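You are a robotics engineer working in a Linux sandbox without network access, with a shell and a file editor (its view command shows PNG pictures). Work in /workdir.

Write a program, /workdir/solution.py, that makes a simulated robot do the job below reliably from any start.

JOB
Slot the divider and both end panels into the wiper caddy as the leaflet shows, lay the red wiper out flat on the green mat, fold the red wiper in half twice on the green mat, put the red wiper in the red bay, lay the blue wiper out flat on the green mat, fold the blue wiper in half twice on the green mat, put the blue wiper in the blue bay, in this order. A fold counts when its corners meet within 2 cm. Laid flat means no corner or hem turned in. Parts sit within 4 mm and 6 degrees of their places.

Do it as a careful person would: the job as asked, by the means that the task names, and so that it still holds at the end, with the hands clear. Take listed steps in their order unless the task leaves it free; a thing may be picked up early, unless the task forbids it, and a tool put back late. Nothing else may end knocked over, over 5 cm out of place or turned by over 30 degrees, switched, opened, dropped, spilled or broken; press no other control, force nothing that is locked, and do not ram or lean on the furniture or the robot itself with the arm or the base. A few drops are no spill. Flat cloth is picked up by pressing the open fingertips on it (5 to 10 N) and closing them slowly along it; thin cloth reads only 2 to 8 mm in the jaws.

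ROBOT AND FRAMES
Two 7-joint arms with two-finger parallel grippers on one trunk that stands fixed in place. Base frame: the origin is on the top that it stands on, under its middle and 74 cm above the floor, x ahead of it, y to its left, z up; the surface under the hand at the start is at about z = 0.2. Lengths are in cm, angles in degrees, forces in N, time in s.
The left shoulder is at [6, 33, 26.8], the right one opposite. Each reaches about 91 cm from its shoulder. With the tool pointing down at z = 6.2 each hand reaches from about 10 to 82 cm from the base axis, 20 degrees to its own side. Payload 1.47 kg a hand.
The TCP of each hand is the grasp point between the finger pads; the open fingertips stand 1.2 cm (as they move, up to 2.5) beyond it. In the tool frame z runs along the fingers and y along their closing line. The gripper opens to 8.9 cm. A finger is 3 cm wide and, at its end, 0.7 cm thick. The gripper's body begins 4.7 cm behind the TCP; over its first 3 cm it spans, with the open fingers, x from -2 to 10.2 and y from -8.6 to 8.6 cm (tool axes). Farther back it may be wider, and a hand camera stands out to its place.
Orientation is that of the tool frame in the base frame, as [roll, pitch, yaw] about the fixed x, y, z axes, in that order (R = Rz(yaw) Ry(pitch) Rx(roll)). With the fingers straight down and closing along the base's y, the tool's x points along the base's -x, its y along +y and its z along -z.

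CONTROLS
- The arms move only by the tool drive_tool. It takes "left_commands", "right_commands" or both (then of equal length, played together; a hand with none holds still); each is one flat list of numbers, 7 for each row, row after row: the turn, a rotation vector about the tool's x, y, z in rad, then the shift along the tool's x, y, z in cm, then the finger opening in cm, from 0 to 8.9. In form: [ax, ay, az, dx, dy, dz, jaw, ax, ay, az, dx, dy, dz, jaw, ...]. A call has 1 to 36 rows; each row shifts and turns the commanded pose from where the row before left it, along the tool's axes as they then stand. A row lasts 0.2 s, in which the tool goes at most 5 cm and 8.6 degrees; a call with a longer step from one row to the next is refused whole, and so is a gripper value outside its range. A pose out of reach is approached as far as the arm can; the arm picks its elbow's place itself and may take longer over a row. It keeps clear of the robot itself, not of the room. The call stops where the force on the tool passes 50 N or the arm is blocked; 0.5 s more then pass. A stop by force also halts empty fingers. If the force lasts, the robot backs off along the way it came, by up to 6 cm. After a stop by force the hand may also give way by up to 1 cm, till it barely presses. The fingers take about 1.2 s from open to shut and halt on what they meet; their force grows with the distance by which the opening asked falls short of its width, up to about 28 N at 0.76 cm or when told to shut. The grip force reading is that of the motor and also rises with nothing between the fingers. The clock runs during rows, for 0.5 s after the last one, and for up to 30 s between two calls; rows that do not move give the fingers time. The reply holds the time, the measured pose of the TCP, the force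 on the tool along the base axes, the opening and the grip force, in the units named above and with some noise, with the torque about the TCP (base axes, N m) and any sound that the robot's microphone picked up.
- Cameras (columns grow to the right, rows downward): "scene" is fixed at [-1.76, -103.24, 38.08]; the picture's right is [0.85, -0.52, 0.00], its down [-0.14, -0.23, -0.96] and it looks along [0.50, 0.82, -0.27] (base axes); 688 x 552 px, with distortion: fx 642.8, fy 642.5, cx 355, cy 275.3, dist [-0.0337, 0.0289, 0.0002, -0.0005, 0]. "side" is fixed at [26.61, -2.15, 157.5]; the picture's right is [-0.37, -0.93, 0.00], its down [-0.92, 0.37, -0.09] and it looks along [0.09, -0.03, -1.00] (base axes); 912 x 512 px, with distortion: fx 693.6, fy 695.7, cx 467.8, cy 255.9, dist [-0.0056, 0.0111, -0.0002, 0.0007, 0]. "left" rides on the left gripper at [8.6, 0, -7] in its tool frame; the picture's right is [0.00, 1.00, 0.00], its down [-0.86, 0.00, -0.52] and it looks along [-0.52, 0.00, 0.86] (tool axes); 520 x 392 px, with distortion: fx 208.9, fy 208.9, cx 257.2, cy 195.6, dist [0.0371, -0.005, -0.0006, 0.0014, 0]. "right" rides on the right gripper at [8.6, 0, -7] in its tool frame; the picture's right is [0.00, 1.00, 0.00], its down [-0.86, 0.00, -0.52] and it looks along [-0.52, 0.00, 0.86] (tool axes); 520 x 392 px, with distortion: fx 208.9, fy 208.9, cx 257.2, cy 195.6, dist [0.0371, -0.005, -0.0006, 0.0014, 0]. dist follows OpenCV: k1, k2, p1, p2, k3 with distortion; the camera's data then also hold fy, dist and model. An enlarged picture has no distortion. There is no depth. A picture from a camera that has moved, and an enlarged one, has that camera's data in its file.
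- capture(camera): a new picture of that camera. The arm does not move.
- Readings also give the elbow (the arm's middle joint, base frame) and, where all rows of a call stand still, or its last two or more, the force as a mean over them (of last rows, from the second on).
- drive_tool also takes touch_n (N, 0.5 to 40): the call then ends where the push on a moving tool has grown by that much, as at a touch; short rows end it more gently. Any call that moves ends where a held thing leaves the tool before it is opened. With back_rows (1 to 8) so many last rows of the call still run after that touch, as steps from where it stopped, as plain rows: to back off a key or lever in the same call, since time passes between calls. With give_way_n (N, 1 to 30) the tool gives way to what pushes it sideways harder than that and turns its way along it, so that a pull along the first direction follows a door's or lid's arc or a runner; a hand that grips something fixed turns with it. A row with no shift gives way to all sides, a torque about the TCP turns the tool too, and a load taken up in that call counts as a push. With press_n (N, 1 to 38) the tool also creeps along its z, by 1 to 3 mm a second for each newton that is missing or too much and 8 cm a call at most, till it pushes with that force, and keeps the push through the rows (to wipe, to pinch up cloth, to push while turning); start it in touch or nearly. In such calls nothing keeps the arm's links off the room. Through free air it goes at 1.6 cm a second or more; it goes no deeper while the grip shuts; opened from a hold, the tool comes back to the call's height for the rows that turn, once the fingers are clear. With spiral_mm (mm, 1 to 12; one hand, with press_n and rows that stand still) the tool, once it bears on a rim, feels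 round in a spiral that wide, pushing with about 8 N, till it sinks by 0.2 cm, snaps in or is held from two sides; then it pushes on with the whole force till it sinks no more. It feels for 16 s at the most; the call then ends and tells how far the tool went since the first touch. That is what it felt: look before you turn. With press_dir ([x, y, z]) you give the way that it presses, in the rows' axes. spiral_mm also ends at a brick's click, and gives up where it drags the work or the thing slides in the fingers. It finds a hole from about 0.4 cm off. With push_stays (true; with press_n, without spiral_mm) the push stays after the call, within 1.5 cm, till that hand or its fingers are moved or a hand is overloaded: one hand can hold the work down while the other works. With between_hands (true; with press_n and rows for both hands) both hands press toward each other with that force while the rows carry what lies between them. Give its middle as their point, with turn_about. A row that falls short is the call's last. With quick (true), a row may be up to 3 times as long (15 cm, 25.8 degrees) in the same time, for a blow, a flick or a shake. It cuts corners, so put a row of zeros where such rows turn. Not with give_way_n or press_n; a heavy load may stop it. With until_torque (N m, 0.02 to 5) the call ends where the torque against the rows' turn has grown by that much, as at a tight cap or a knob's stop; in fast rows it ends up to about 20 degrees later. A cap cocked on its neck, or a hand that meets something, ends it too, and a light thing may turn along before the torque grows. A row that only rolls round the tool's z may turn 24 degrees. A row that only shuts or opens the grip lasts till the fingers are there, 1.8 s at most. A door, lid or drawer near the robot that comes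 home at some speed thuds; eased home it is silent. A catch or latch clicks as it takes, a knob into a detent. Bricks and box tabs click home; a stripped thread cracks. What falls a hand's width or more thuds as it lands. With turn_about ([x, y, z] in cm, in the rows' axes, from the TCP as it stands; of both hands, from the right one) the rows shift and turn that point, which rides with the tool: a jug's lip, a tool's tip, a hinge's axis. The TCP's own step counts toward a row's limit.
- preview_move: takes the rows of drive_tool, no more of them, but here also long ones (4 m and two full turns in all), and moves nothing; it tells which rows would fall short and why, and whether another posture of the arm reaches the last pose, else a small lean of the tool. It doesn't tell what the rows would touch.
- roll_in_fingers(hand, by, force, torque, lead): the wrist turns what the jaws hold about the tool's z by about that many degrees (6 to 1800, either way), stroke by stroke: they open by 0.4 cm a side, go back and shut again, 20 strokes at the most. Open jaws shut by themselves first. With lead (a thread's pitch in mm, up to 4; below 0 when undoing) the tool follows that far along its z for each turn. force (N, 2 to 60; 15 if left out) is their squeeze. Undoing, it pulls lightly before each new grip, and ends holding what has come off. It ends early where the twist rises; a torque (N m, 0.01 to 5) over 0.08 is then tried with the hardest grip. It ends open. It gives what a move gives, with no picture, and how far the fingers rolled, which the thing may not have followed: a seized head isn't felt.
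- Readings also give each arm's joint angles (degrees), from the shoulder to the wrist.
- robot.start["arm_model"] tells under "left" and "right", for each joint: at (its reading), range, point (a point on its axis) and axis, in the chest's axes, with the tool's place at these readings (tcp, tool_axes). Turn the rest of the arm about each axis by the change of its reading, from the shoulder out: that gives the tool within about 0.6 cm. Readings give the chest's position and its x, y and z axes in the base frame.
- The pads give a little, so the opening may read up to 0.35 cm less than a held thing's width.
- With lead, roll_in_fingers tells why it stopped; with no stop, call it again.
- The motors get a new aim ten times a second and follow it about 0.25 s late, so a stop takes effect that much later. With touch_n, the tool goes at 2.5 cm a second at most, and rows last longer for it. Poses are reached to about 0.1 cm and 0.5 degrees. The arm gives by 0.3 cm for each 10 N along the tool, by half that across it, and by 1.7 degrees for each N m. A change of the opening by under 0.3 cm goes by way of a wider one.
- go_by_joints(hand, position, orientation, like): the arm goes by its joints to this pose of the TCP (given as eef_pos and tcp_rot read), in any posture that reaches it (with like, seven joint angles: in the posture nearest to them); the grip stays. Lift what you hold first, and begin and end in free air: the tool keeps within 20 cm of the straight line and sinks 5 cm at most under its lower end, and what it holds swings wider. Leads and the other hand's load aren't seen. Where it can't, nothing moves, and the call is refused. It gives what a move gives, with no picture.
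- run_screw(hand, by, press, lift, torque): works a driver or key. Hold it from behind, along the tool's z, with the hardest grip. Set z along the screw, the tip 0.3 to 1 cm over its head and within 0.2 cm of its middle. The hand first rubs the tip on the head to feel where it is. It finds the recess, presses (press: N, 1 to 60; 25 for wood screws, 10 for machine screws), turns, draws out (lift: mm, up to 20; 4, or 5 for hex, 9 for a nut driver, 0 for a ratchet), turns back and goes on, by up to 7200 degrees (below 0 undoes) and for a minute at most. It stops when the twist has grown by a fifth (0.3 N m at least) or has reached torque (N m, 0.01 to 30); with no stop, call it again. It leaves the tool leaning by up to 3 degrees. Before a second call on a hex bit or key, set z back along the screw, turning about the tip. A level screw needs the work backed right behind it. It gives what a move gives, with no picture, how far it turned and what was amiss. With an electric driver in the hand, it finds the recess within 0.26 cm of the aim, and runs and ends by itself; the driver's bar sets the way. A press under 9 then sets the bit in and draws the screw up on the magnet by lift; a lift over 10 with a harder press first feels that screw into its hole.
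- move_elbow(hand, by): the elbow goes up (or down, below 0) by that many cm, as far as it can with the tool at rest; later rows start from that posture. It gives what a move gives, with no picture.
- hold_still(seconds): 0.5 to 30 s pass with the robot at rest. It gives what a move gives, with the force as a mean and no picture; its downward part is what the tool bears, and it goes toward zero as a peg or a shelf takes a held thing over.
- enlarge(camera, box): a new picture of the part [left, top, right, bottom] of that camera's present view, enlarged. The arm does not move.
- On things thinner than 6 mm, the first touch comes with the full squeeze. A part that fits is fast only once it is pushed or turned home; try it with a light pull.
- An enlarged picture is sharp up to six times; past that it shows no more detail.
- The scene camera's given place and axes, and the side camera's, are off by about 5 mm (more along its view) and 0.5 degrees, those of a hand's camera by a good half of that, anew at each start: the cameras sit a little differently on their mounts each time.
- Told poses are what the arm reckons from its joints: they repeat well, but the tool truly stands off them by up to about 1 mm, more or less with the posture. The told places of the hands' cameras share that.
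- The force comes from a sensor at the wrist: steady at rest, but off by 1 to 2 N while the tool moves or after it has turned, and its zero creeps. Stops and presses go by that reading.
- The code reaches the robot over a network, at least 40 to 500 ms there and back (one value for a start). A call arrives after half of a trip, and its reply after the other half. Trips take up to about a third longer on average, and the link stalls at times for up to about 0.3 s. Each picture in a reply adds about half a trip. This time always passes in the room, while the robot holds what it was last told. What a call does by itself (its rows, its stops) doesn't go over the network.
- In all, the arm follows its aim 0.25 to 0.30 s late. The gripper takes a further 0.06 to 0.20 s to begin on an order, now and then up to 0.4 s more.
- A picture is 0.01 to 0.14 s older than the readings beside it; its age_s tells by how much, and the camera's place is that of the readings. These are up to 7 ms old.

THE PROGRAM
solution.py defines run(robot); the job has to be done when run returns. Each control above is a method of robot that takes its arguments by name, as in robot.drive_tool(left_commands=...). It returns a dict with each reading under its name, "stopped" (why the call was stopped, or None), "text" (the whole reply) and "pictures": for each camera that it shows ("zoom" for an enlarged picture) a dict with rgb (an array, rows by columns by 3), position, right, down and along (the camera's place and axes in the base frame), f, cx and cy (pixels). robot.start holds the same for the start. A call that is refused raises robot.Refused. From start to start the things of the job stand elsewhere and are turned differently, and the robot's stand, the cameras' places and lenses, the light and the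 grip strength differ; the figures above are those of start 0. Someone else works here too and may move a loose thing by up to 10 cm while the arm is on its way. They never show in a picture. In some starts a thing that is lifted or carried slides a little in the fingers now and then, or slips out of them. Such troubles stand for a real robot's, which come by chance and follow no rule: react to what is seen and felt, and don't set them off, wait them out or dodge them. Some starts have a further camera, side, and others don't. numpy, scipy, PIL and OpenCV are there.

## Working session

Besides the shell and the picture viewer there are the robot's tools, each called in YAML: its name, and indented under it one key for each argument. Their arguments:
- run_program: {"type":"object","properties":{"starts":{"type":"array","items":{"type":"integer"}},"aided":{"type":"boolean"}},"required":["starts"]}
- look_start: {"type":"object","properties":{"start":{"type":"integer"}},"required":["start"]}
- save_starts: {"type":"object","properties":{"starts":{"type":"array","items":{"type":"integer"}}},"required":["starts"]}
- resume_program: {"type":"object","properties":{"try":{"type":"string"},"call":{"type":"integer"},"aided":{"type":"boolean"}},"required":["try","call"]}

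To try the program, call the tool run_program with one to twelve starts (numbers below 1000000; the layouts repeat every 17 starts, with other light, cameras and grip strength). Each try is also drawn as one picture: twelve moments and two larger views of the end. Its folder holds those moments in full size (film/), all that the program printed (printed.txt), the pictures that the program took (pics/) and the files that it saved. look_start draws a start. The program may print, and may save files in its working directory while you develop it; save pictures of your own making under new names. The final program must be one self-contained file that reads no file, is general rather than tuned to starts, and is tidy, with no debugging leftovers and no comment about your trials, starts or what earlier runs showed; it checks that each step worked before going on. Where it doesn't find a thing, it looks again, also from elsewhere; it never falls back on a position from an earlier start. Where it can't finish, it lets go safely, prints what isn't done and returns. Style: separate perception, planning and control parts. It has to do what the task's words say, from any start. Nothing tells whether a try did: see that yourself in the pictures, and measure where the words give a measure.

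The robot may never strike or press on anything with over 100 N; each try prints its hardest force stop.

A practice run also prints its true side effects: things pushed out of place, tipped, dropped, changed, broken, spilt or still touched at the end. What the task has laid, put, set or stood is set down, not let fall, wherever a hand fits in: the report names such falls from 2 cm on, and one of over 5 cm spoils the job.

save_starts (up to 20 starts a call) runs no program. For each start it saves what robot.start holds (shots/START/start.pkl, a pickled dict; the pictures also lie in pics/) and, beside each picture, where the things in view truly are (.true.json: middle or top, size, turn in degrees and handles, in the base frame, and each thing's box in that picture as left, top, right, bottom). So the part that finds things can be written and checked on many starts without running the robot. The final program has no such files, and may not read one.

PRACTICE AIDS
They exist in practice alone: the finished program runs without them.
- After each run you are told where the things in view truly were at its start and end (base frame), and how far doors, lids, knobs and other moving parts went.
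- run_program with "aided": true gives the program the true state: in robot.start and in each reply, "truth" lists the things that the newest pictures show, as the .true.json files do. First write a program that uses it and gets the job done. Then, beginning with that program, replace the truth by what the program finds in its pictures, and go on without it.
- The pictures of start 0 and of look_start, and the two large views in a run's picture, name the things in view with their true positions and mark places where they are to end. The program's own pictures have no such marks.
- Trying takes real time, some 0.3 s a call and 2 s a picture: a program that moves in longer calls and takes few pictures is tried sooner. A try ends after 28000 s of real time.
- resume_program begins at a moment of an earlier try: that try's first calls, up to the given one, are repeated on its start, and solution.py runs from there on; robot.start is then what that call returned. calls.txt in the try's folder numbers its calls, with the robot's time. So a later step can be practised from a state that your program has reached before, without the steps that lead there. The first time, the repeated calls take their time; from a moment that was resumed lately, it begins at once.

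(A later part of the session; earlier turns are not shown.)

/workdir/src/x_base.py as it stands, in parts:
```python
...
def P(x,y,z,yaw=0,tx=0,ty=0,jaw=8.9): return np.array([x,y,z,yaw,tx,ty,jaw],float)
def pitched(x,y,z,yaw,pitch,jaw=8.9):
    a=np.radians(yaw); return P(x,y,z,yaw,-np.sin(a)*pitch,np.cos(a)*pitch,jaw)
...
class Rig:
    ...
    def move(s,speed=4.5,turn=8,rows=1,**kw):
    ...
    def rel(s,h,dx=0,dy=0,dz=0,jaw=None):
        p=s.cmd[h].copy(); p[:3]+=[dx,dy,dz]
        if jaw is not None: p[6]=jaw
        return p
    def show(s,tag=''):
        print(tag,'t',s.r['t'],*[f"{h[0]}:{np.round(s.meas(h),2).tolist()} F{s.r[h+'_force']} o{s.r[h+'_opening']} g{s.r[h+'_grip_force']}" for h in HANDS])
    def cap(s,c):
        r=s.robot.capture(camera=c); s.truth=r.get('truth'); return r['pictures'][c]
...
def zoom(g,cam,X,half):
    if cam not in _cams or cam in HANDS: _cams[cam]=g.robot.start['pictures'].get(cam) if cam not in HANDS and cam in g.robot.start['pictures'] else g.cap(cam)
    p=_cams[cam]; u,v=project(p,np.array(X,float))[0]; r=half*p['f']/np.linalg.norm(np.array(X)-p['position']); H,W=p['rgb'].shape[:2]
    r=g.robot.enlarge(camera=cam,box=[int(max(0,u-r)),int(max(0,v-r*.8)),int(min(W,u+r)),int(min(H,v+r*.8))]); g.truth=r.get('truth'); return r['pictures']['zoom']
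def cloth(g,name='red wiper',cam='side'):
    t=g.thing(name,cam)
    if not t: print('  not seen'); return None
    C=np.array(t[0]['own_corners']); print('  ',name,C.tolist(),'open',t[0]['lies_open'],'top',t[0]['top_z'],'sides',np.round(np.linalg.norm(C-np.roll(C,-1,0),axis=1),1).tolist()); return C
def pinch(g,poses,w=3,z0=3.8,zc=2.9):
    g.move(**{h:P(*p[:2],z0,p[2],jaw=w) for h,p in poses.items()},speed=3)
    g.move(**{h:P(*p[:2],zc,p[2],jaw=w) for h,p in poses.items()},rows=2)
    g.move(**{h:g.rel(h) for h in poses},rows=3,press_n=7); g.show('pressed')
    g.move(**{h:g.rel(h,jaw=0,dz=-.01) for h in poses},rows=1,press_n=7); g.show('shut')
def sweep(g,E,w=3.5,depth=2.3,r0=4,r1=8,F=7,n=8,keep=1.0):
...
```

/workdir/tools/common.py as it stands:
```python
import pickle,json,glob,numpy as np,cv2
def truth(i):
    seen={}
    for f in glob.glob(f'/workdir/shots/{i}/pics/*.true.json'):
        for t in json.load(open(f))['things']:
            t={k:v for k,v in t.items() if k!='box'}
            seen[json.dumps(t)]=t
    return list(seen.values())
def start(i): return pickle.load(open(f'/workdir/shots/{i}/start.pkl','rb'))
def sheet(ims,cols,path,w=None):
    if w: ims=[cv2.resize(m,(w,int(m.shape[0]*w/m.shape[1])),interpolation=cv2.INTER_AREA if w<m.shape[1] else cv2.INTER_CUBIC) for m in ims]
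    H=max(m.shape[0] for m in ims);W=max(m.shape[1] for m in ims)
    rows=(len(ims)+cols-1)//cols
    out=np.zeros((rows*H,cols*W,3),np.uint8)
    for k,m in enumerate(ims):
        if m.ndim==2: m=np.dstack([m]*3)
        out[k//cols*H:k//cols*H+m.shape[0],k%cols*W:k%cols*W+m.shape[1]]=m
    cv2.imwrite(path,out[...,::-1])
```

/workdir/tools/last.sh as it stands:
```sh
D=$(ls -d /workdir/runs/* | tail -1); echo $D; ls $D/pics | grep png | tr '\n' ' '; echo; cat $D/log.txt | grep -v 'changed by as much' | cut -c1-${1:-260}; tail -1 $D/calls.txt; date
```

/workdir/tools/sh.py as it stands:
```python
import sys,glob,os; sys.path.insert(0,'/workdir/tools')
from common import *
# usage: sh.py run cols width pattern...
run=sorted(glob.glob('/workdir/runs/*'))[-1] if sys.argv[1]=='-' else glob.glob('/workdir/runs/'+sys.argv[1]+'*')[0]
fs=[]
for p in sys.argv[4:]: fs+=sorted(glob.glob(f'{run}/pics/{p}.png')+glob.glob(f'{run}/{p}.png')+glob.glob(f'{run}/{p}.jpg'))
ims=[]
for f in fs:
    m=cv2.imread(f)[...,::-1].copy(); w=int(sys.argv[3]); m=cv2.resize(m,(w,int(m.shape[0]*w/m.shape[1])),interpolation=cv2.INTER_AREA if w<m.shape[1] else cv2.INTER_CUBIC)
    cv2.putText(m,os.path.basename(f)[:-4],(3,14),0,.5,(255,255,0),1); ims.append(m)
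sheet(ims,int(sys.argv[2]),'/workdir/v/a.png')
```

```bash
cd /workdir && for f in e3 e6 e8 e9 e10; do echo "=== $f"; cat exp/$f.py; done
```

```text
=== e3
def run(robot):
    g=Rig(robot); T=robot.start['truth']
    cad=[t for t in T if t['name']=='wiper caddy'][0]['centre']
    div=[t for t in T if t['name']=='caddy divider']; ends=sorted([t for t in T if t['name']=='caddy end panel'],key=lambda t:-t['centre'][0])
    h='right'
    g.move(left=P(30,45,35,60))
    for yaw in (-30,-90,-180,-270):
        g.move(right=pitched(cad[0],cad[1],22,yaw,15),rows=3); g.move(right=g.rel(h),rows=1); g.cap(h); robot.enlarge(camera=h,box=[110,30,410,256])
    for t,dx,pyaw in ((div[0],0,-90),(ends[0],17.8,-270),(ends[1],-17.8,-90)):
        c=t['centre']; H=t['size'][2]; top=t['foot_top_z'][1]
        az=np.degrees(np.arctan2(c[1]+33,c[0]-6))
        yaw=az-180+(t['yaw']-az+180+90)%180-90
        gz=top-(0.3 if H<6 else 2.0)
        g.move(right=P(c[0],c[1],22,yaw,jaw=3)); g.move(right=P(c[0],c[1],top+12,yaw,jaw=3),rows=3); g.cap(h)
        g.move(right=P(c[0],c[1],top+4,yaw,jaw=3),rows=3); g.cap(h)
        g.move(right=P(c[0],c[1],gz,yaw,jaw=3),speed=2);
        g.move(right=g.rel(h,jaw=0)); g.show('grip')
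        g.move(right=g.rel(h,dz=10),speed=3); g.show('lift'); g.cap(h); print(g.thing(t['name']))
        z=gz-t['foot_top_z'][0]+0.6
        g.move(right=[P(cad[0]+dx,cad[1],z+10,pyaw,jaw=0),P(cad[0]+dx,cad[1],z+6,pyaw,jaw=0)],speed=3); g.move(right=g.rel(h)); g.cap(h); robot.enlarge(camera=h,box=[170,0,350,135]); print(g.thing(t['name']))
        g.move(right=g.rel(h,dz=-7),speed=.4,touch_n=8); g.show('down, want %.2f'%z)
        g.move(right=g.rel(h,jaw=2.5)); g.move(right=g.rel(h,dz=12)); print(g.thing(t['name']))
    g.move(right=P(35,-45,30,-60)); g.cap('scene')
=== e6
def both(g,f,**k): g.move(left=f(1),right=f(-1),**k)
def run(robot):
    g=Rig(robot); C=cloth(g); Y={1:270,-1:-270}
    A,B=C[0][:2],C[3][:2]; u=(A-B)/np.linalg.norm(A-B); n=np.array([-u[1],u[0]]); ang=np.degrees(np.arctan2(u[1],u[0]))
    a=A-2.5*u+1.5*n; b=B+2.0*u+2.4*n
    g.move(left=P(*a,15,ang+180,jaw=3),right=P(35,-25,25,-150,jaw=3)); g.move(right=P(*b,15,ang-360,jaw=3))
    pinch(g,{'left':(*a,ang+180),'right':(*b,ang-360)})
    g.move(left=g.rel('left',dz=5),right=g.rel('right',dz=5),speed=2); g.show('lift')
    d=np.linalg.norm(a-b)/2
    both(g,lambda s:P(48,-3+s*d,30,Y[s],jaw=0),speed=2.5); g.show('up'); cloth(g,cam='scene'); zoom(g,'scene',[46,-3,18],22)
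    g.move(left=g.rel('left',dy=2),right=g.rel('right',dy=-2),speed=.3,touch_n=3); g.show('stretch'); cloth(g,cam='scene')
    d=(g.cmd['left'][1]-g.cmd['right'][1])/2-.2
    path=[(51,26),(45,21),(30,6),(27,3.2)]
    both(g,lambda s:[P(x,-3+s*d,z,Y[s],jaw=0) for x,z in path],speed=2); g.show('laid'); cloth(g); zoom(g,'scene',[35,-3,2],20)
    g.move(left=g.rel('left',jaw=3.5),right=g.rel('right',jaw=3.5)); g.move(left=g.rel('left',dz=10),right=g.rel('right',dz=10)); cloth(g); zoom(g,'scene',[35,-3,2],20)
    g.move(left=P(30,30,25,200),right=pitched(35,-8,25,-270,20)); g.cap('right')
=== e8
def run(robot):
    g=Rig(robot); C=cloth(g)[:,:2]; Y={'left':270,'right':-270}
    un=lambda v:v/np.linalg.norm(v)
    # near edge 0-3 onto far edge 1-2
    e=un(C[0]-C[3]); m=un(C[1]+C[2]-C[0]-C[3])
    src={'left':C[0]-2.5*e+2.4*m,'right':C[3]+2.5*e+2.4*m}; dst={'left':C[1]-2.5*e-3.6*m,'right':C[2]+2.5*e-3.6*m}
    g.move(**{h:P(*src[h],15,Y[h],jaw=3) for h in Y})
    pinch(g,{h:(*src[h],Y[h]) for h in Y})
    ts=np.linspace(0,np.pi,9)[1:]
    g.move(**{h:[P(*(src[h]+(dst[h]-src[h])*(1-np.cos(t))/2),3.0+.6*t/np.pi+8*np.sin(t),Y[h],jaw=0) for t in ts] for h in Y},speed=2)
    g.show('over'); cloth(g); zoom(g,'scene',[40,-3,2],20)
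    g.move(**{h:g.rel(h,jaw=3) for h in Y}); g.move(**{h:g.rel(h,dz=10) for h in Y}); C=cloth(g)[:,:2]; zoom(g,'scene',[40,-3,2],18)
    g.move(left=P(30,30,25,200),right=pitched(38,-10,22,-270,20)); g.cap('right')
    # second fold, right end onto left end
    e=un(C[0]+C[1]-C[2]-C[3]); m=np.array([e[1],-e[0]]); R=(C[2]+C[3])/2; L=(C[0]+C[1])/2
    s=R-5*m+2.9*e; d=L-5*m-4.2*e; yaw=np.degrees(np.arctan2(m[1],m[0]))-0
    g.move(right=P(*s,15,yaw-0,jaw=4))
    pinch(g,{'right':(*s,yaw)},w=4,z0=4.5,zc=3.1); zoom(g,'scene',[*s,2],10)
    g.move(right=[P(*(s+(d-s)*(1-np.cos(t))/2),3.2+1.0*t/np.pi+8*np.sin(t),yaw,jaw=0) for t in ts[:3]],speed=2); cloth(g); zoom(g,'scene',[42,-3,4],16)
    g.move(right=[P(*(s+(d-s)*(1-np.cos(t))/2),3.2+1.0*t/np.pi+8*np.sin(t),yaw,jaw=0) for t in ts[3:]],speed=2); cloth(g); zoom(g,'scene',[42,3,2],14)
    g.move(right=g.rel('right',jaw=4)); g.move(right=g.rel('right',dz=10)); cloth(g); zoom(g,'scene',[42,3,2],14)
    g.move(right=pitched(42,2,18,-10,20)); g.cap('right')
=== e9
def run(robot):
    g=Rig(robot); C=cloth(g)[:,:2]; Y={'left':270,'right':-270}
    un=lambda v:v/np.linalg.norm(v)
    e=un(C[0]-C[3])
    src={'left':(C[0]+C[1])/2-3*e,'right':(C[3]+C[2])/2+3*e}
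    g.move(**{h:P(*src[h],15,Y[h],jaw=3) for h in Y})
    pinch(g,{h:(*src[h],Y[h]) for h in Y})
    g.move(**{h:g.rel(h,dz=16) for h in Y},speed=2); cloth(g); zoom(g,'scene',[40,-3,9],18)
    g.move(**{h:[P(x,src[h][1],z,Y[h],jaw=0) for x,z in ((46,18),(45,15.5),(40,11),(33,5),(31,3.4))] for h in Y},speed=1.5)
    g.show('over'); cloth(g); zoom(g,'scene',[40,-3,2],18)
    g.move(**{h:g.rel(h,jaw=3) for h in Y}); g.move(**{h:g.rel(h,dz=10) for h in Y}); C=cloth(g)[:,:2]; zoom(g,'scene',[40,-3,2],18)
    g.move(left=P(30,30,25,200),right=pitched(38,-10,22,-270,20)); g.cap('right')
    h='right'; g.move(right=P(38,-3,12,-180))
    for w,F,k in ((4,7,8),(4,14,1),(7,7,1),(7,12,10),(4,25,1)):
        C=cloth(g)[:,:2]; b=C.mean(0)-[5.5,0]; print('TRIAL',w,F,k)
        g.move(right=P(*b,6,-180,jaw=w),rows=4)
        g.move(right=g.rel(h,dz=-4.5),touch_n=3,speed=.5)
        g.move(right=g.rel(h),rows=3,press_n=F); g.show(' pressed')
        g.move(right=g.rel(h,jaw=0,dz=-.01),rows=k,press_n=F); g.show(' shut')
        g.move(right=g.rel(h,dz=4),speed=1.5); g.show(' lift'); zoom(g,'scene',[*b,3],14); g.cap('right')
        g.move(right=g.rel(h,dz=-3.5),speed=1.5); g.move(right=g.rel(h,jaw=w)); g.move(right=g.rel(h,dz=4))
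=== e10
def run(robot):
    g=Rig(robot); C=cloth(g)[:,:2]; Y={'left':270,'right':-270}
    un=lambda v:v/np.linalg.norm(v)
    e=un(C[0]-C[3]); m=un(C[1]+C[2]-C[0]-C[3])
    src={'left':C[0]-2.3*e,'right':C[3]+2.3*e}; dst={'left':C[1]-2.3*e-1.8*m,'right':C[2]+2.3*e-2.3*m}
    g.move(**{h:P(*src[h],15,Y[h],jaw=3) for h in Y})
    sweep(g,{h:(src[h],m,Y[h]) for h in Y}); zoom(g,'scene',[*src['right'],2],5)
    src={h:g.cmd[h][:2].copy() for h in Y}
    ts=np.linspace(0,np.pi,9)[1:]
    f=lambda ts:{h:[P(*(src[h]+(dst[h]-src[h])*(1-np.cos(t))/2),3.0+.7*t/np.pi+9*np.sin(t),Y[h],jaw=0) for t in ts] for h in Y}
    g.move(**f(ts[:3]),speed=2); g.show('mid'); zoom(g,'scene',[32,-8,6],12); g.move(**f(ts[3:]),speed=2)
    g.show('over'); cloth(g); zoom(g,'scene',[44,-10,2],10)
    g.move(**{h:g.rel(h,jaw=3) for h in Y}); g.move(**{h:g.rel(h,dz=10) for h in Y}); C=cloth(g)[:,:2]; zoom(g,'scene',[40,-3,2],18)
    g.move(left=P(30,30,25,200),right=pitched(38,-10,22,-270,20)); g.cap('right')
    h='right'; g.move(right=P(40,-14,12,-360))
    for kw in (dict(),dict(w=5,depth=3.3,r0=5,r1=10),dict(r0=8,r1=12)):
        C=cloth(g)[:,:2]; e=un(C[0]+C[1]-C[2]-C[3]); m=np.array([e[1],-e[0]]); b=(C[2]+C[3])/2-5*m; print('TRIAL',kw)
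        sweep(g,{h:(b,e,-360+np.degrees(np.arctan2(m[1],m[0])))},**kw); zoom(g,'scene',[*b,2],8)
        g.move(right=g.rel(h,dz=4,dy=1),speed=1.5); g.show(' lift'); zoom(g,'scene',[*b,3],10); cloth(g)
        g.move(right=g.rel(h,dz=-3.5,dy=-1.5),speed=1.5); g.move(right=g.rel(h,jaw=4)); g.move(right=g.rel(h,dz=4))
```

```bash
cd /workdir && ls runs/013_start0 runs/013_start0/pics runs/011_start0/pics; cat runs/013_start0/log.txt | cut -c1-300; python tools/sh.py 013 3 520 '*zoom*' '*right*'
```

```text
runs/011_start0/pics:
155_right.json
155_right.png
156_side.json
156_side.png
165_side.json
165_side.png
166_scene.json
166_scene.png
167_zoom.json
167_zoom.png
170_side.json
170_side.png
171_zoom.json
171_zoom.png
173_right.json
173_right.png
182_zoom.json
182_zoom.png
184_side.json
184_side.png
185_zoom.json
185_zoom.png
187_side.json
187_side.png
188_zoom.json
188_zoom.png
191_side.json
191_side.png
192_zoom.json
192_zoom.png
194_right.json
194_right.png

runs/013_start0:
calls.txt
film
film.png
log.txt
pics
printed.txt
solution.py

runs/013_start0/pics:
156_right.json
156_right.png
157_side.json
157_side.png
164_scene.json
164_scene.png
165_zoom.json
165_zoom.png
167_zoom.json
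167_zoom.png
169_side.json
169_side.png
170_zoom.json
170_zoom.png
174_side.json
174_side.png
175_zoom.json
175_zoom.png
177_right.json
177_right.png
179_side.json
179_side.png
185_zoom.json
185_zoom.png
187_zoom.json
187_zoom.png
188_side.json
188_side.png
192_side.json
192_side.png
198_zoom.json
198_zoom.png
200_zoom.json
200_zoom.png
201_side.json
201_side.png
205_side.json
205_side.png
211_zoom.json
211_zoom.png
213_zoom.json
213_zoom.png
214_side.json
214_side.png
   red wiper [[24.7, 12.0, 1.3], [49.7, 9.7, 1.5], [50.2, -16.7, 0.3], [22.8, -14.6, 0.5]] open 0.93 top 3.3 sides [25.1, 26.4, 27.5, 26.7]
pressed t 173.7 l:[24.94, 9.66, 2.78, 269.8, -0.11, -3.8] F[-1.9, 1.8, 6.4] o3.56 g1.3 r:[23.37, -12.36, 2.79, -269.89, -0.29, -3.8] F[-1.7, -3.4, 10.4] o3.51 g1.2
shut t 175.9 l:[26.47, 9.37, 2.88, 269.96, -0.81, -8.2] F[-5.9, -0.8, 9.4] o0.41 g8.9 r:[24.93, -12.43, 2.83, -269.77, -0.37, -8.4] F[-0.6, 0.8, 1.1] o0.16 g17.8
mid t 178.8 l:[32.94, 8.99, 11.31, 270.4, 0.1, 0.1] F[0.0, -0.4, 0.4] o0.19 g3.6 r:[32.02, -13.0, 11.36, -270.0, -0.4, 0.1] F[0.0, 0.1, 0.2] o0.11 g28.1
over t 182.1 l:[47.75, 7.67, 3.62, 270.4, -0.0, 0.1] F[0.7, -0.4, 4.5] o0.24 g4.0 r:[48.05, -14.19, 3.51, -270.0, -0.4, 0.1] F[0.0, 0.0, 0.6] o0.11 g27.7
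   red wiper [[47.8, 10.2, 1.5], [51.2, 9.6, 0.7], [50.6, -16.7, 0.3], [48.0, -16.2, 0.9]] open 0.43 top 4.2 sides [3.5, 26.3, 2.7, 26.4]
   red wiper [[46.9, 10.2, 1.7], [51.5, 9.7, 0.3], [50.6, -16.7, 0.3], [46.9, -15.9, 1.1]] open 0.44 top 4.0 sides [4.8, 26.4, 3.9, 26.1]
   red wiper [[46.9, 10.2, 1.7], [51.5, 9.7, 0.3], [50.6, -16.7, 0.3], [46.9, -15.9, 1.1]] open 0.44 top 4.0 sides [4.8, 26.4, 3.9, 26.1]
TRIAL {}
pressed t 196.9 l:[29.9, 30.08, 24.86, 200.2, -0.06, -0.13] F[0.6, 0.0, 0.3] o8.88 g0.1 r:[43.71, -15.93, 2.81, -361.1, 3.4, -0.07] F[-1.3, -0.6, 5.7] o3.43 g0.5
shut t 199.1 l:[29.9, 30.08, 24.86, 200.2, -0.06, -0.13] F[0.9, -0.1, 0.6] o8.88 g0.0 r:[43.93, -14.42, 2.87, -361.29, 8.1, -0.28] F[-0.2, -4.1, 5.4] o0.24 g5.0
 lift t 200.4 l:[29.9, 30.08, 24.85, 200.2, -0.06, -0.13] F[0.7, 0.0, 0.7] o8.88 g0.1 r:[43.81, -13.19, 6.65, -361.32, 8.3, 0.11] F[0.1, -0.4, -0.5] o0.19 g4.1
   red wiper [[46.9, 10.2, 1.7], [51.5, 9.7, 0.3], [49.7, -16.7, 0.3], [46.0, -13.5, 5.1]] open 0.42 top 5.4 sides [4.8, 26.5, 6.9, 24.0]
   red wiper [[46.9, 10.2, 1.7], [51.5, 9.7, 0.3], [49.7, -16.5, 0.3], [46.4, -15.3, 2.1]] open 0.42 top 4.0 sides [4.8, 26.3, 3.9, 25.5]
TRIAL {'w': 5, 'depth': 3.3, 'r0': 5, 'r1': 10}
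pressed t 208.0 l:[29.9, 30.08, 24.86, 200.2, -0.06, -0.13] F[0.9, 0.2, 0.3] o8.88 g0.1 r:[42.91, -14.89, 2.72, -362.41, 5.1, -0.01] F[-2.6, -1.1, 6.1] o5.08 g0.6
shut t 210.2 l:[29.9, 30.08, 24.86, 200.2, -0.06, -0.13] F[0.8, 0.1, 0.6] o8.88 g0.0 r:[43.25, -12.96, 2.85, -362.63, 10.0, -0.16] F[-2.0, -3.8, 6.0] o0.27 g11.2
 lift t 211.5 l:[29.9, 30.08, 24.85, 200.2, -0.06, -0.13] F[0.8, 0.1, 0.4] o8.88 g0.0 r:[43.18, -11.81, 6.68, -362.62, 10.1, -0.26] F[0.1, -0.8, -0.3] o0.27 g10.6
   red wiper [[46.9, 10.2, 1.7], [51.5, 9.7, 0.3], [47.9, -15.1, 4.4], [44.8, -9.7, 6.5]] open 0.38 top 7.6 sides [4.8, 25.4, 6.6, 20.6]
   red wiper [[46.9, 10.2, 1.7], [51.5, 9.7, 0.3], [48.3, -16.5, 0.3], [44.8, -14.7, 2.4]] open 0.41 top 3.9 sides [4.8, 26.4, 4.5, 25.0]
TRIAL {'r0': 8, 'r1': 12}
pressed t 218.5 l:[29.9, 30.08, 24.86, 200.2, -0.06, -0.13] F[0.6, 0.0, 0.5] o8.88 g0.1 r:[41.51, -14.79, 2.9, -365.69, 7.95, -0.89] F[-2.7, -1.2, 6.9] o3.51 g0.7
shut t 220.7 l:[29.9, 30.08, 24.86, 200.2, -0.06, -0.13] F[0.8, 0.0, 0.8] o8.88 g0.0 r:[41.85, -13.35, 2.81, -366.07, 11.6, -1.54] F[-0.4, -4.0, 5.0] o0.11 g27.6
 lift t 222.0 l:[29.9, 30.08, 24.86, 200.2, -0.06, -0.13] F[0.9, 0.1, 0.7] o8.88 g0.0 r:[41.75, -12.25, 6.64, -366.09, 12.32, -1.42] F[0.1, -0.7, 0.1] o0.11 g28.3
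   red wiper [[46.9, 10.2, 1.7], [51.5, 9.7, 0.3], [48.4, -16.6, 0.3], [45.6, -11.8, 6.3]] open 0.41 top 6.5 sides [4.8, 26.5, 8.2, 22.5]
```

View /workdir/start0/pics/000_scene.png

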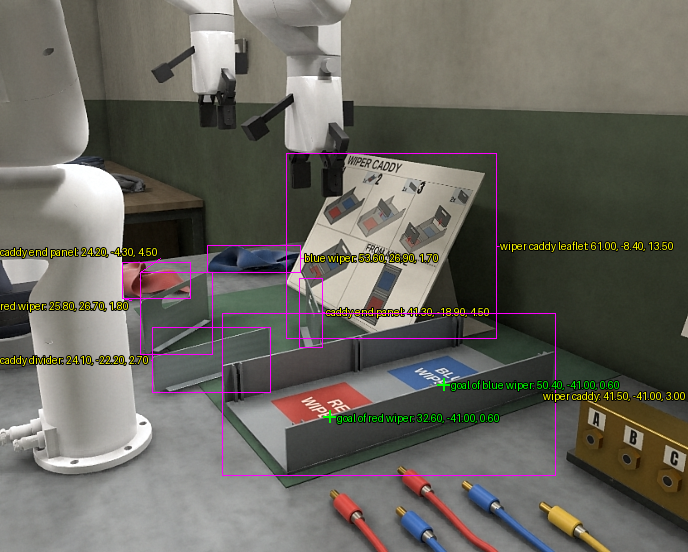

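View /workdir/v/a.png

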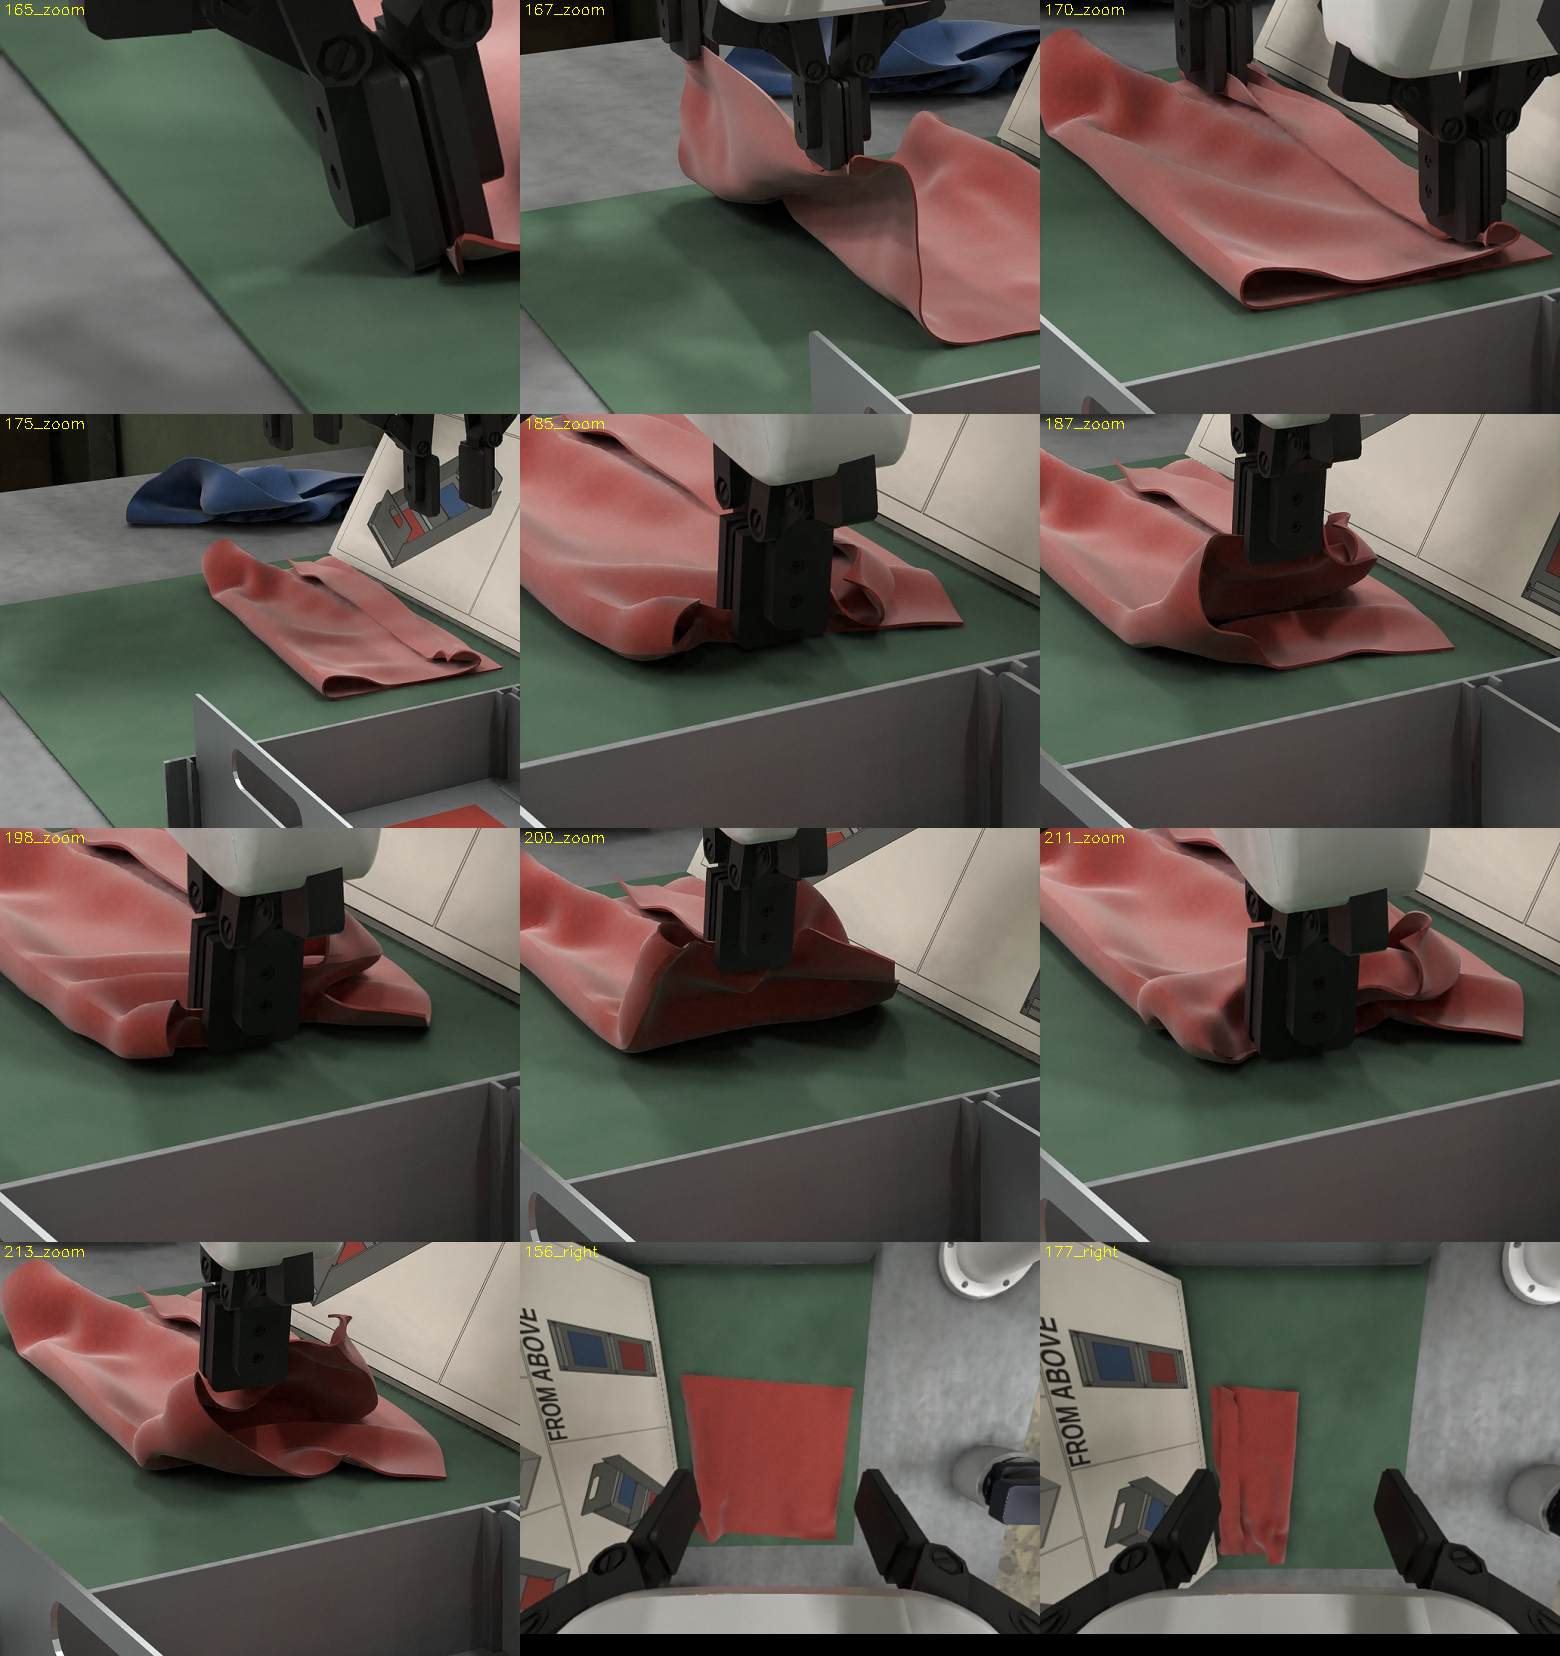

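```bash
cd /workdir && cat > exp/e11.py <<'EOF'
def run(robot):
    g=Rig(robot); C=cloth(g)[:,:2]; Y={'left':270,'right':-270}; S={'left':1,'right':-1}
    un=lambda v:v/np.linalg.norm(v)
    e=un(C[0]-C[3]); m=un(C[1]+C[2]-C[0]-C[3])
    src={'left':C[0]-2.0*e+2.4*m,'right':C[3]+2.0*e+2.4*m}
    g.move(**{h:P(*src[h],15,Y[h],jaw=3) for h in Y})
    pinch(g,{h:(*src[h],Y[h]) for h in Y})
    d=np.linalg.norm(src['left']-src['right'])/2; yc=-3
    path=lambda pts:{h:[P(x,yc+S[h]*d,z,Y[h],jaw=0) for x,z in pts] for h in Y}
    g.move(**path([(30,12),(33,24),(30,30),(22,30)]),speed=2.5)
    g.move(left=g.rel('left',dy=2),right=g.rel('right',dy=-2),speed=.3,touch_n=2); g.show('stretch'); cloth(g,cam='scene'); zoom(g,'scene',[24,-3,16],20)
    d=(g.cmd['left'][1]-g.cmd['right'][1])/2-.2
    g.move(**path([(22,27.5),(26,25),(31,23),(42,12.5)]),speed=1.5); C=cloth(g)[:,:2]; zoom(g,'scene',[35,-3,6],18)
    e=un(C[1]-C[2]); m=np.array([e[1],-e[0]]); mid=(C[1]+C[2])/2+2.4*m; yaw=np.degrees(np.arctan2(m[1],m[0]))
    g.move(**{h:[P(*(mid+S[h]*d*e+a*m),z,Y[h]+yaw,jaw=0) for a,z in ((7,12),(2.5,8),(0,4.5),(0,3.2))] for h in Y},speed=1.5); g.show('over'); cloth(g); zoom(g,'scene',[33,-8,2],13)
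    g.move(**{h:g.rel(h,jaw=3) for h in Y},rows=3); g.move(**{h:g.rel(h,dz=10) for h in Y}); C=cloth(g)[:,:2]; zoom(g,'scene',[35,-3,2],16)
    g.move(left=P(30,30,25,200),right=pitched(33,-10,22,-270,20)); g.cap('right')
    # second fold
    g.move(right=P(35,-35,25,-180)); h='left'
    e=un(C[0]+C[1]-C[2]-C[3]); m=np.array([e[1],-e[0]]); b=(C[0]+C[1])/2+6.3*m; yaw=180+np.degrees(np.arctan2(m[1],m[0]))
    g.move(left=P(*b,12,yaw,jaw=5)); sweep(g,{h:(b,-e,yaw)},w=5,depth=3.3,r0=5,r1=10)
    g.move(left=g.rel(h,dz=4,dy=-1),speed=1.5); g.show('lift'); cloth(g); g.cap(h); x0=b[0]
    g.move(left=[P(x0,y,z,180,jaw=0) for y,z in ((2,15),(2,26),(5,31),(14,31))],speed=2.5); cloth(g,cam='scene'); zoom(g,'scene',[x0,14,16],20)
    g.move(left=[P(x0,y,z,180,jaw=0) for y,z in ((14,28.5),(10,26),(5,24),(-6,13.5))],speed=1.5); C=cloth(g)[:,:2]; zoom(g,'scene',[x0,0,6],14)
    t=(C[2]+C[3])/2+[6.3,-1.8]
    g.move(left=[P(t[0],t[1]-a,z,180,jaw=0) for a,z in ((7,13),(2.5,9),(0,5.5),(0,3.8))],speed=1.5); g.show('over'); cloth(g); zoom(g,'scene',[x0,2,2],12)
    g.move(left=g.rel(h,jaw=4.5),rows=3); g.move(left=g.rel(h,dz=10)); cloth(g); zoom(g,'scene',[x0,2,2],12)
    g.move(left=pitched(x0+2,4,18,180,20)); g.cap(h)
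EOF
cat src/x_base.py exp/e11.py > solution.py
```

```text
(no output)
```

resume_program:
  try: "010_start0"
  call: 127
  aided: true

```text
start 0: the program ran to its end; ended at 233 s after 47 calls; force stops 0; side effects: none; picture: runs/014_start0/film.png
truly, at the start (base frame, cm): caddy end panel middle [24.2, -4.3, 4.5], turned -141.0 degrees; caddy divider middle [24.1, -22.2, 2.7], turned 8.0 degrees; caddy end panel middle [41.3, -18.9, 4.5], turned -111.0 degrees; red wiper middle [25.8, 26.7, 1.8], its own corners [[33.6, 17.7, 0.1], [29.2, 27.1, 0.1], [24.3, 36.8, 0.1], [23.5, 18.6, 0.6]], 24% lying open; green mat top [47.3, -19.0, 0.2], turned 90.0 degrees; red bay top [32.6, -41.0, 0.6], turned 90.0 degrees; blue wiper middle [53.6, 26.9, 1.7], its own corners [[60.3, 21.1, 0.1], [55.9, 27.6, 0.1], [44.2, 37.1, 0.1], [54.5, 22.0, 2.5]], 24% lying open; blue bay top [50.4, -41.0, 0.6], turned 90.0 degrees; wiper caddy leaflet middle [61.0, -8.4, 13.5], turned -91.0 degrees; wiper caddy middle [41.5, -41.0, 3.0], turned -90.0 degrees
truly, at the end (base frame, cm): caddy end panel middle [23.7, -40.9, 4.9], turned -90.0 degrees; caddy divider middle [41.5, -41.0, 3.1], turned 90.0 degrees; caddy end panel middle [59.3, -41.0, 4.9], turned 90.0 degrees; red wiper middle [36.1, 5.0, 1.1], its own corners [[36.1, 11.7, 0.3], [38.8, 5.0, 1.0], [33.2, 11.8, 0.3], [31.5, 11.3, 0.3]], 24% lying open; green mat top [47.3, -19.0, 0.2], turned 90.0 degrees; red bay top [32.6, -41.0, 0.6], turned 90.0 degrees; blue wiper middle [53.6, 26.9, 1.7], its own corners [[60.3, 21.1, 0.1], [55.9, 27.6, 0.1], [44.2, 37.1, 0.1], [54.5, 22.0, 2.5]], 24% lying open; blue bay top [50.4, -41.0, 0.6], turned 90.0 degrees; wiper caddy middle [41.5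, -41.0, 3.0], turned -90.0 degrees; wiper caddy leaflet middle [61.8, -8.5, 13.5], turned -88.0 degrees; red hose plug middle [32.2, -58.6, 0.8], turned 0.0 degrees; red hose plug middle [24.2, -58.6, 0.8], turned 0.0 degrees; blue hose plug middle [36.2, -64.1, 0.8], turned 0.0 degrees; blue hose plug middle [28.2, -64.1, 0.8], turned 0.0 degrees; yellow hose plug middle [40.2, -70.6, 0.8], turned 0.0 degrees
```

```bash
cd /workdir && sh tools/last.sh 230; python tools/sh.py - 3 520 '*zoom*' '*right*' '*left*'
```

```text
/workdir/runs/014_start0
156_right.png 157_side.png 166_scene.png 167_scene.png 168_zoom.png 170_side.png 171_zoom.png 173_side.png 174_zoom.png 178_side.png 179_zoom.png 181_right.png 190_side.png 191_left.png 193_scene.png 194_zoom.png 196_side.png 197_zoom.png 199_side.png 200_zoom.png 204_side.png 205_zoom.png 207_left.png 
   red wiper [[24.7, 12.0, 1.3], [49.7, 9.7, 1.5], [50.2, -16.7, 0.3], [22.8, -14.6, 0.5]] open 0.93 top 3.3 sides [25.1, 26.4, 27.5, 26.7]
pressed t 173.1 l:[27.03, 9.8, 2.83, 269.9, 0.5, 0.2] F[-1.9, 2.0, 7.9] o3.05 g0.9 r:[25.46, -12.78, 2.89, -269.9, -0.1, -0.1] F[0.6, -0.7, 1.7] o3.0 g0.4
shut t 178.7 l:[27.05, 9.74, 2.83, 269.8, 0.3, -0.0] F[-1.5, 2.7, 10.4] o0.27 g4.5 r:[25.36, -12.75, 2.87, -269.7, 0.1, -0.1] F[0.3, 0.7, 1.6] o0.24 g27.3
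stretch t 183.9 l:[21.91, 8.65, 29.78, 269.9, -0.1, -0.2] F[0.0, -2.0, 0.4] o0.27 g4.5 r:[22.04, -14.61, 29.85, -270.1, 0.2, -0.1] F[-0.2, 1.7, -0.1] o0.24 g27.9
   red wiper [[21.0, 11.1, 26.2], [24.4, 9.5, 4.1], [23.4, -17.2, 3.9], [21.3, -16.4, 26.1]] open 0.11 top 28.4 sides [22.4, 26.7, 22.3, 27.5]
   red wiper [[41.0, 11.0, 8.9], [25.2, 9.0, 0.3], [22.9, -17.1, 0.3], [41.2, -16.4, 8.7]] open 0.7 top 11.0 sides [18.1, 26.2, 20.1, 27.4]
over t 193.0 l:[27.61, 6.93, 3.53, 265.4, -0.33, -0.37] F[1.0, -0.7, 8.9] o0.27 g5.3 r:[25.34, -15.75, 3.21, -275.0, -0.19, 0.12] F[-0.2, 0.5, 0.4] o0.24 g27.4
   red wiper [[26.5, 9.5, 0.5], [25.2, 9.0, 0.3], [22.6, -17.1, 0.3], [23.9, -17.5, 0.4]] open 0.43 top 2.4 sides [1.4, 26.2, 1.4, 27.1]
   red wiper [[27.6, 9.4, 0.5], [25.2, 9.0, 0.3], [22.6, -17.1, 0.3], [21.9, -17.1, 0.4]] open 0.44 top 2.8 sides [2.4, 26.2, 0.7, 27.1]
pressed t 209.4 l:[32.52, 7.6, 2.95, 171.1, -5.14, 0.8] F[-0.2, 1.3, 7.5] o5.0 g1.4 r:[34.94, -35.03, 25.0, -180.0, -0.3, 0.3] F[-0.2, -0.1, 0.2] o8.88 g0.1
shut t 211.6 l:[32.25, 5.55, 3.16, 171.37, -9.54, 1.14] F[-0.2, 5.8, 9.1] o0.49 g20.2 r:[34.94, -35.03, 25.0, -180.0, -0.3, 0.3] F[0.1, -0.2, 0.0] o8.88 g0.0
lift t 212.8 l:[32.12, 4.46, 6.89, 171.21, -9.57, 1.58] F[0.9, 0.7, 0.5] o0.32 g27.8 r:[34.94, -35.03, 24.99, -180.0, -0.3, 0.3] F[0.2, -0.2, 0.2] o8.88 g0.1
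   red wiper [[28.9, 9.1, 2.3], [27.4, 9.5, 0.3], [23.0, -17.1, 0.3], [22.2, -16.9, 0.4]] open 0.4 top 7.0 sides [2.5, 27.0, 0.8, 26.9]
   red wiper [[25.6, 19.5, 26.9], [34.7, 16.7, 20.2], [32.4, 12.2, 3.0], [31.3, 10.7, 2.7]] open 0.11 top 30.9 sides [11.6, 17.9, 1.9, 26.4]
   red wiper [[23.0, -2.6, 10.7], [34.9, -3.9, 3.0], [33.1, 12.0, 0.3], [31.5, 11.3, 0.3]] open 0.32 top 13.4 sides [14.2, 16.2, 1.7, 19.3]
over t 226.3 l:[38.72, 9.73, 3.79, 179.6, -0.4, 0.3] F[0.9, 1.1, 6.8] o0.32 g28.0 r:[34.94, -35.03, 25.0, -180.0, -0.3, 0.3] F[0.0, -0.1, 0.2] o8.88 g0.0
   red wiper [[36.0, 11.8, 0.3], [38.9, 5.4, 0.8], [33.2, 11.8, 0.3], [31.5, 11.3, 0.3]] open 0.23 top 4.0 sides [7.0, 8.6, 1.8, 4.5]
   red wiper [[36.1, 11.7, 0.3], [38.8, 5.0, 1.0], [33.2, 11.8, 0.3], [31.5, 11.3, 0.3]] open 0.24 top 3.8 sides [7.3, 8.8, 1.8, 4.6]
174 232.6 s capture
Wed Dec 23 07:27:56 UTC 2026
```

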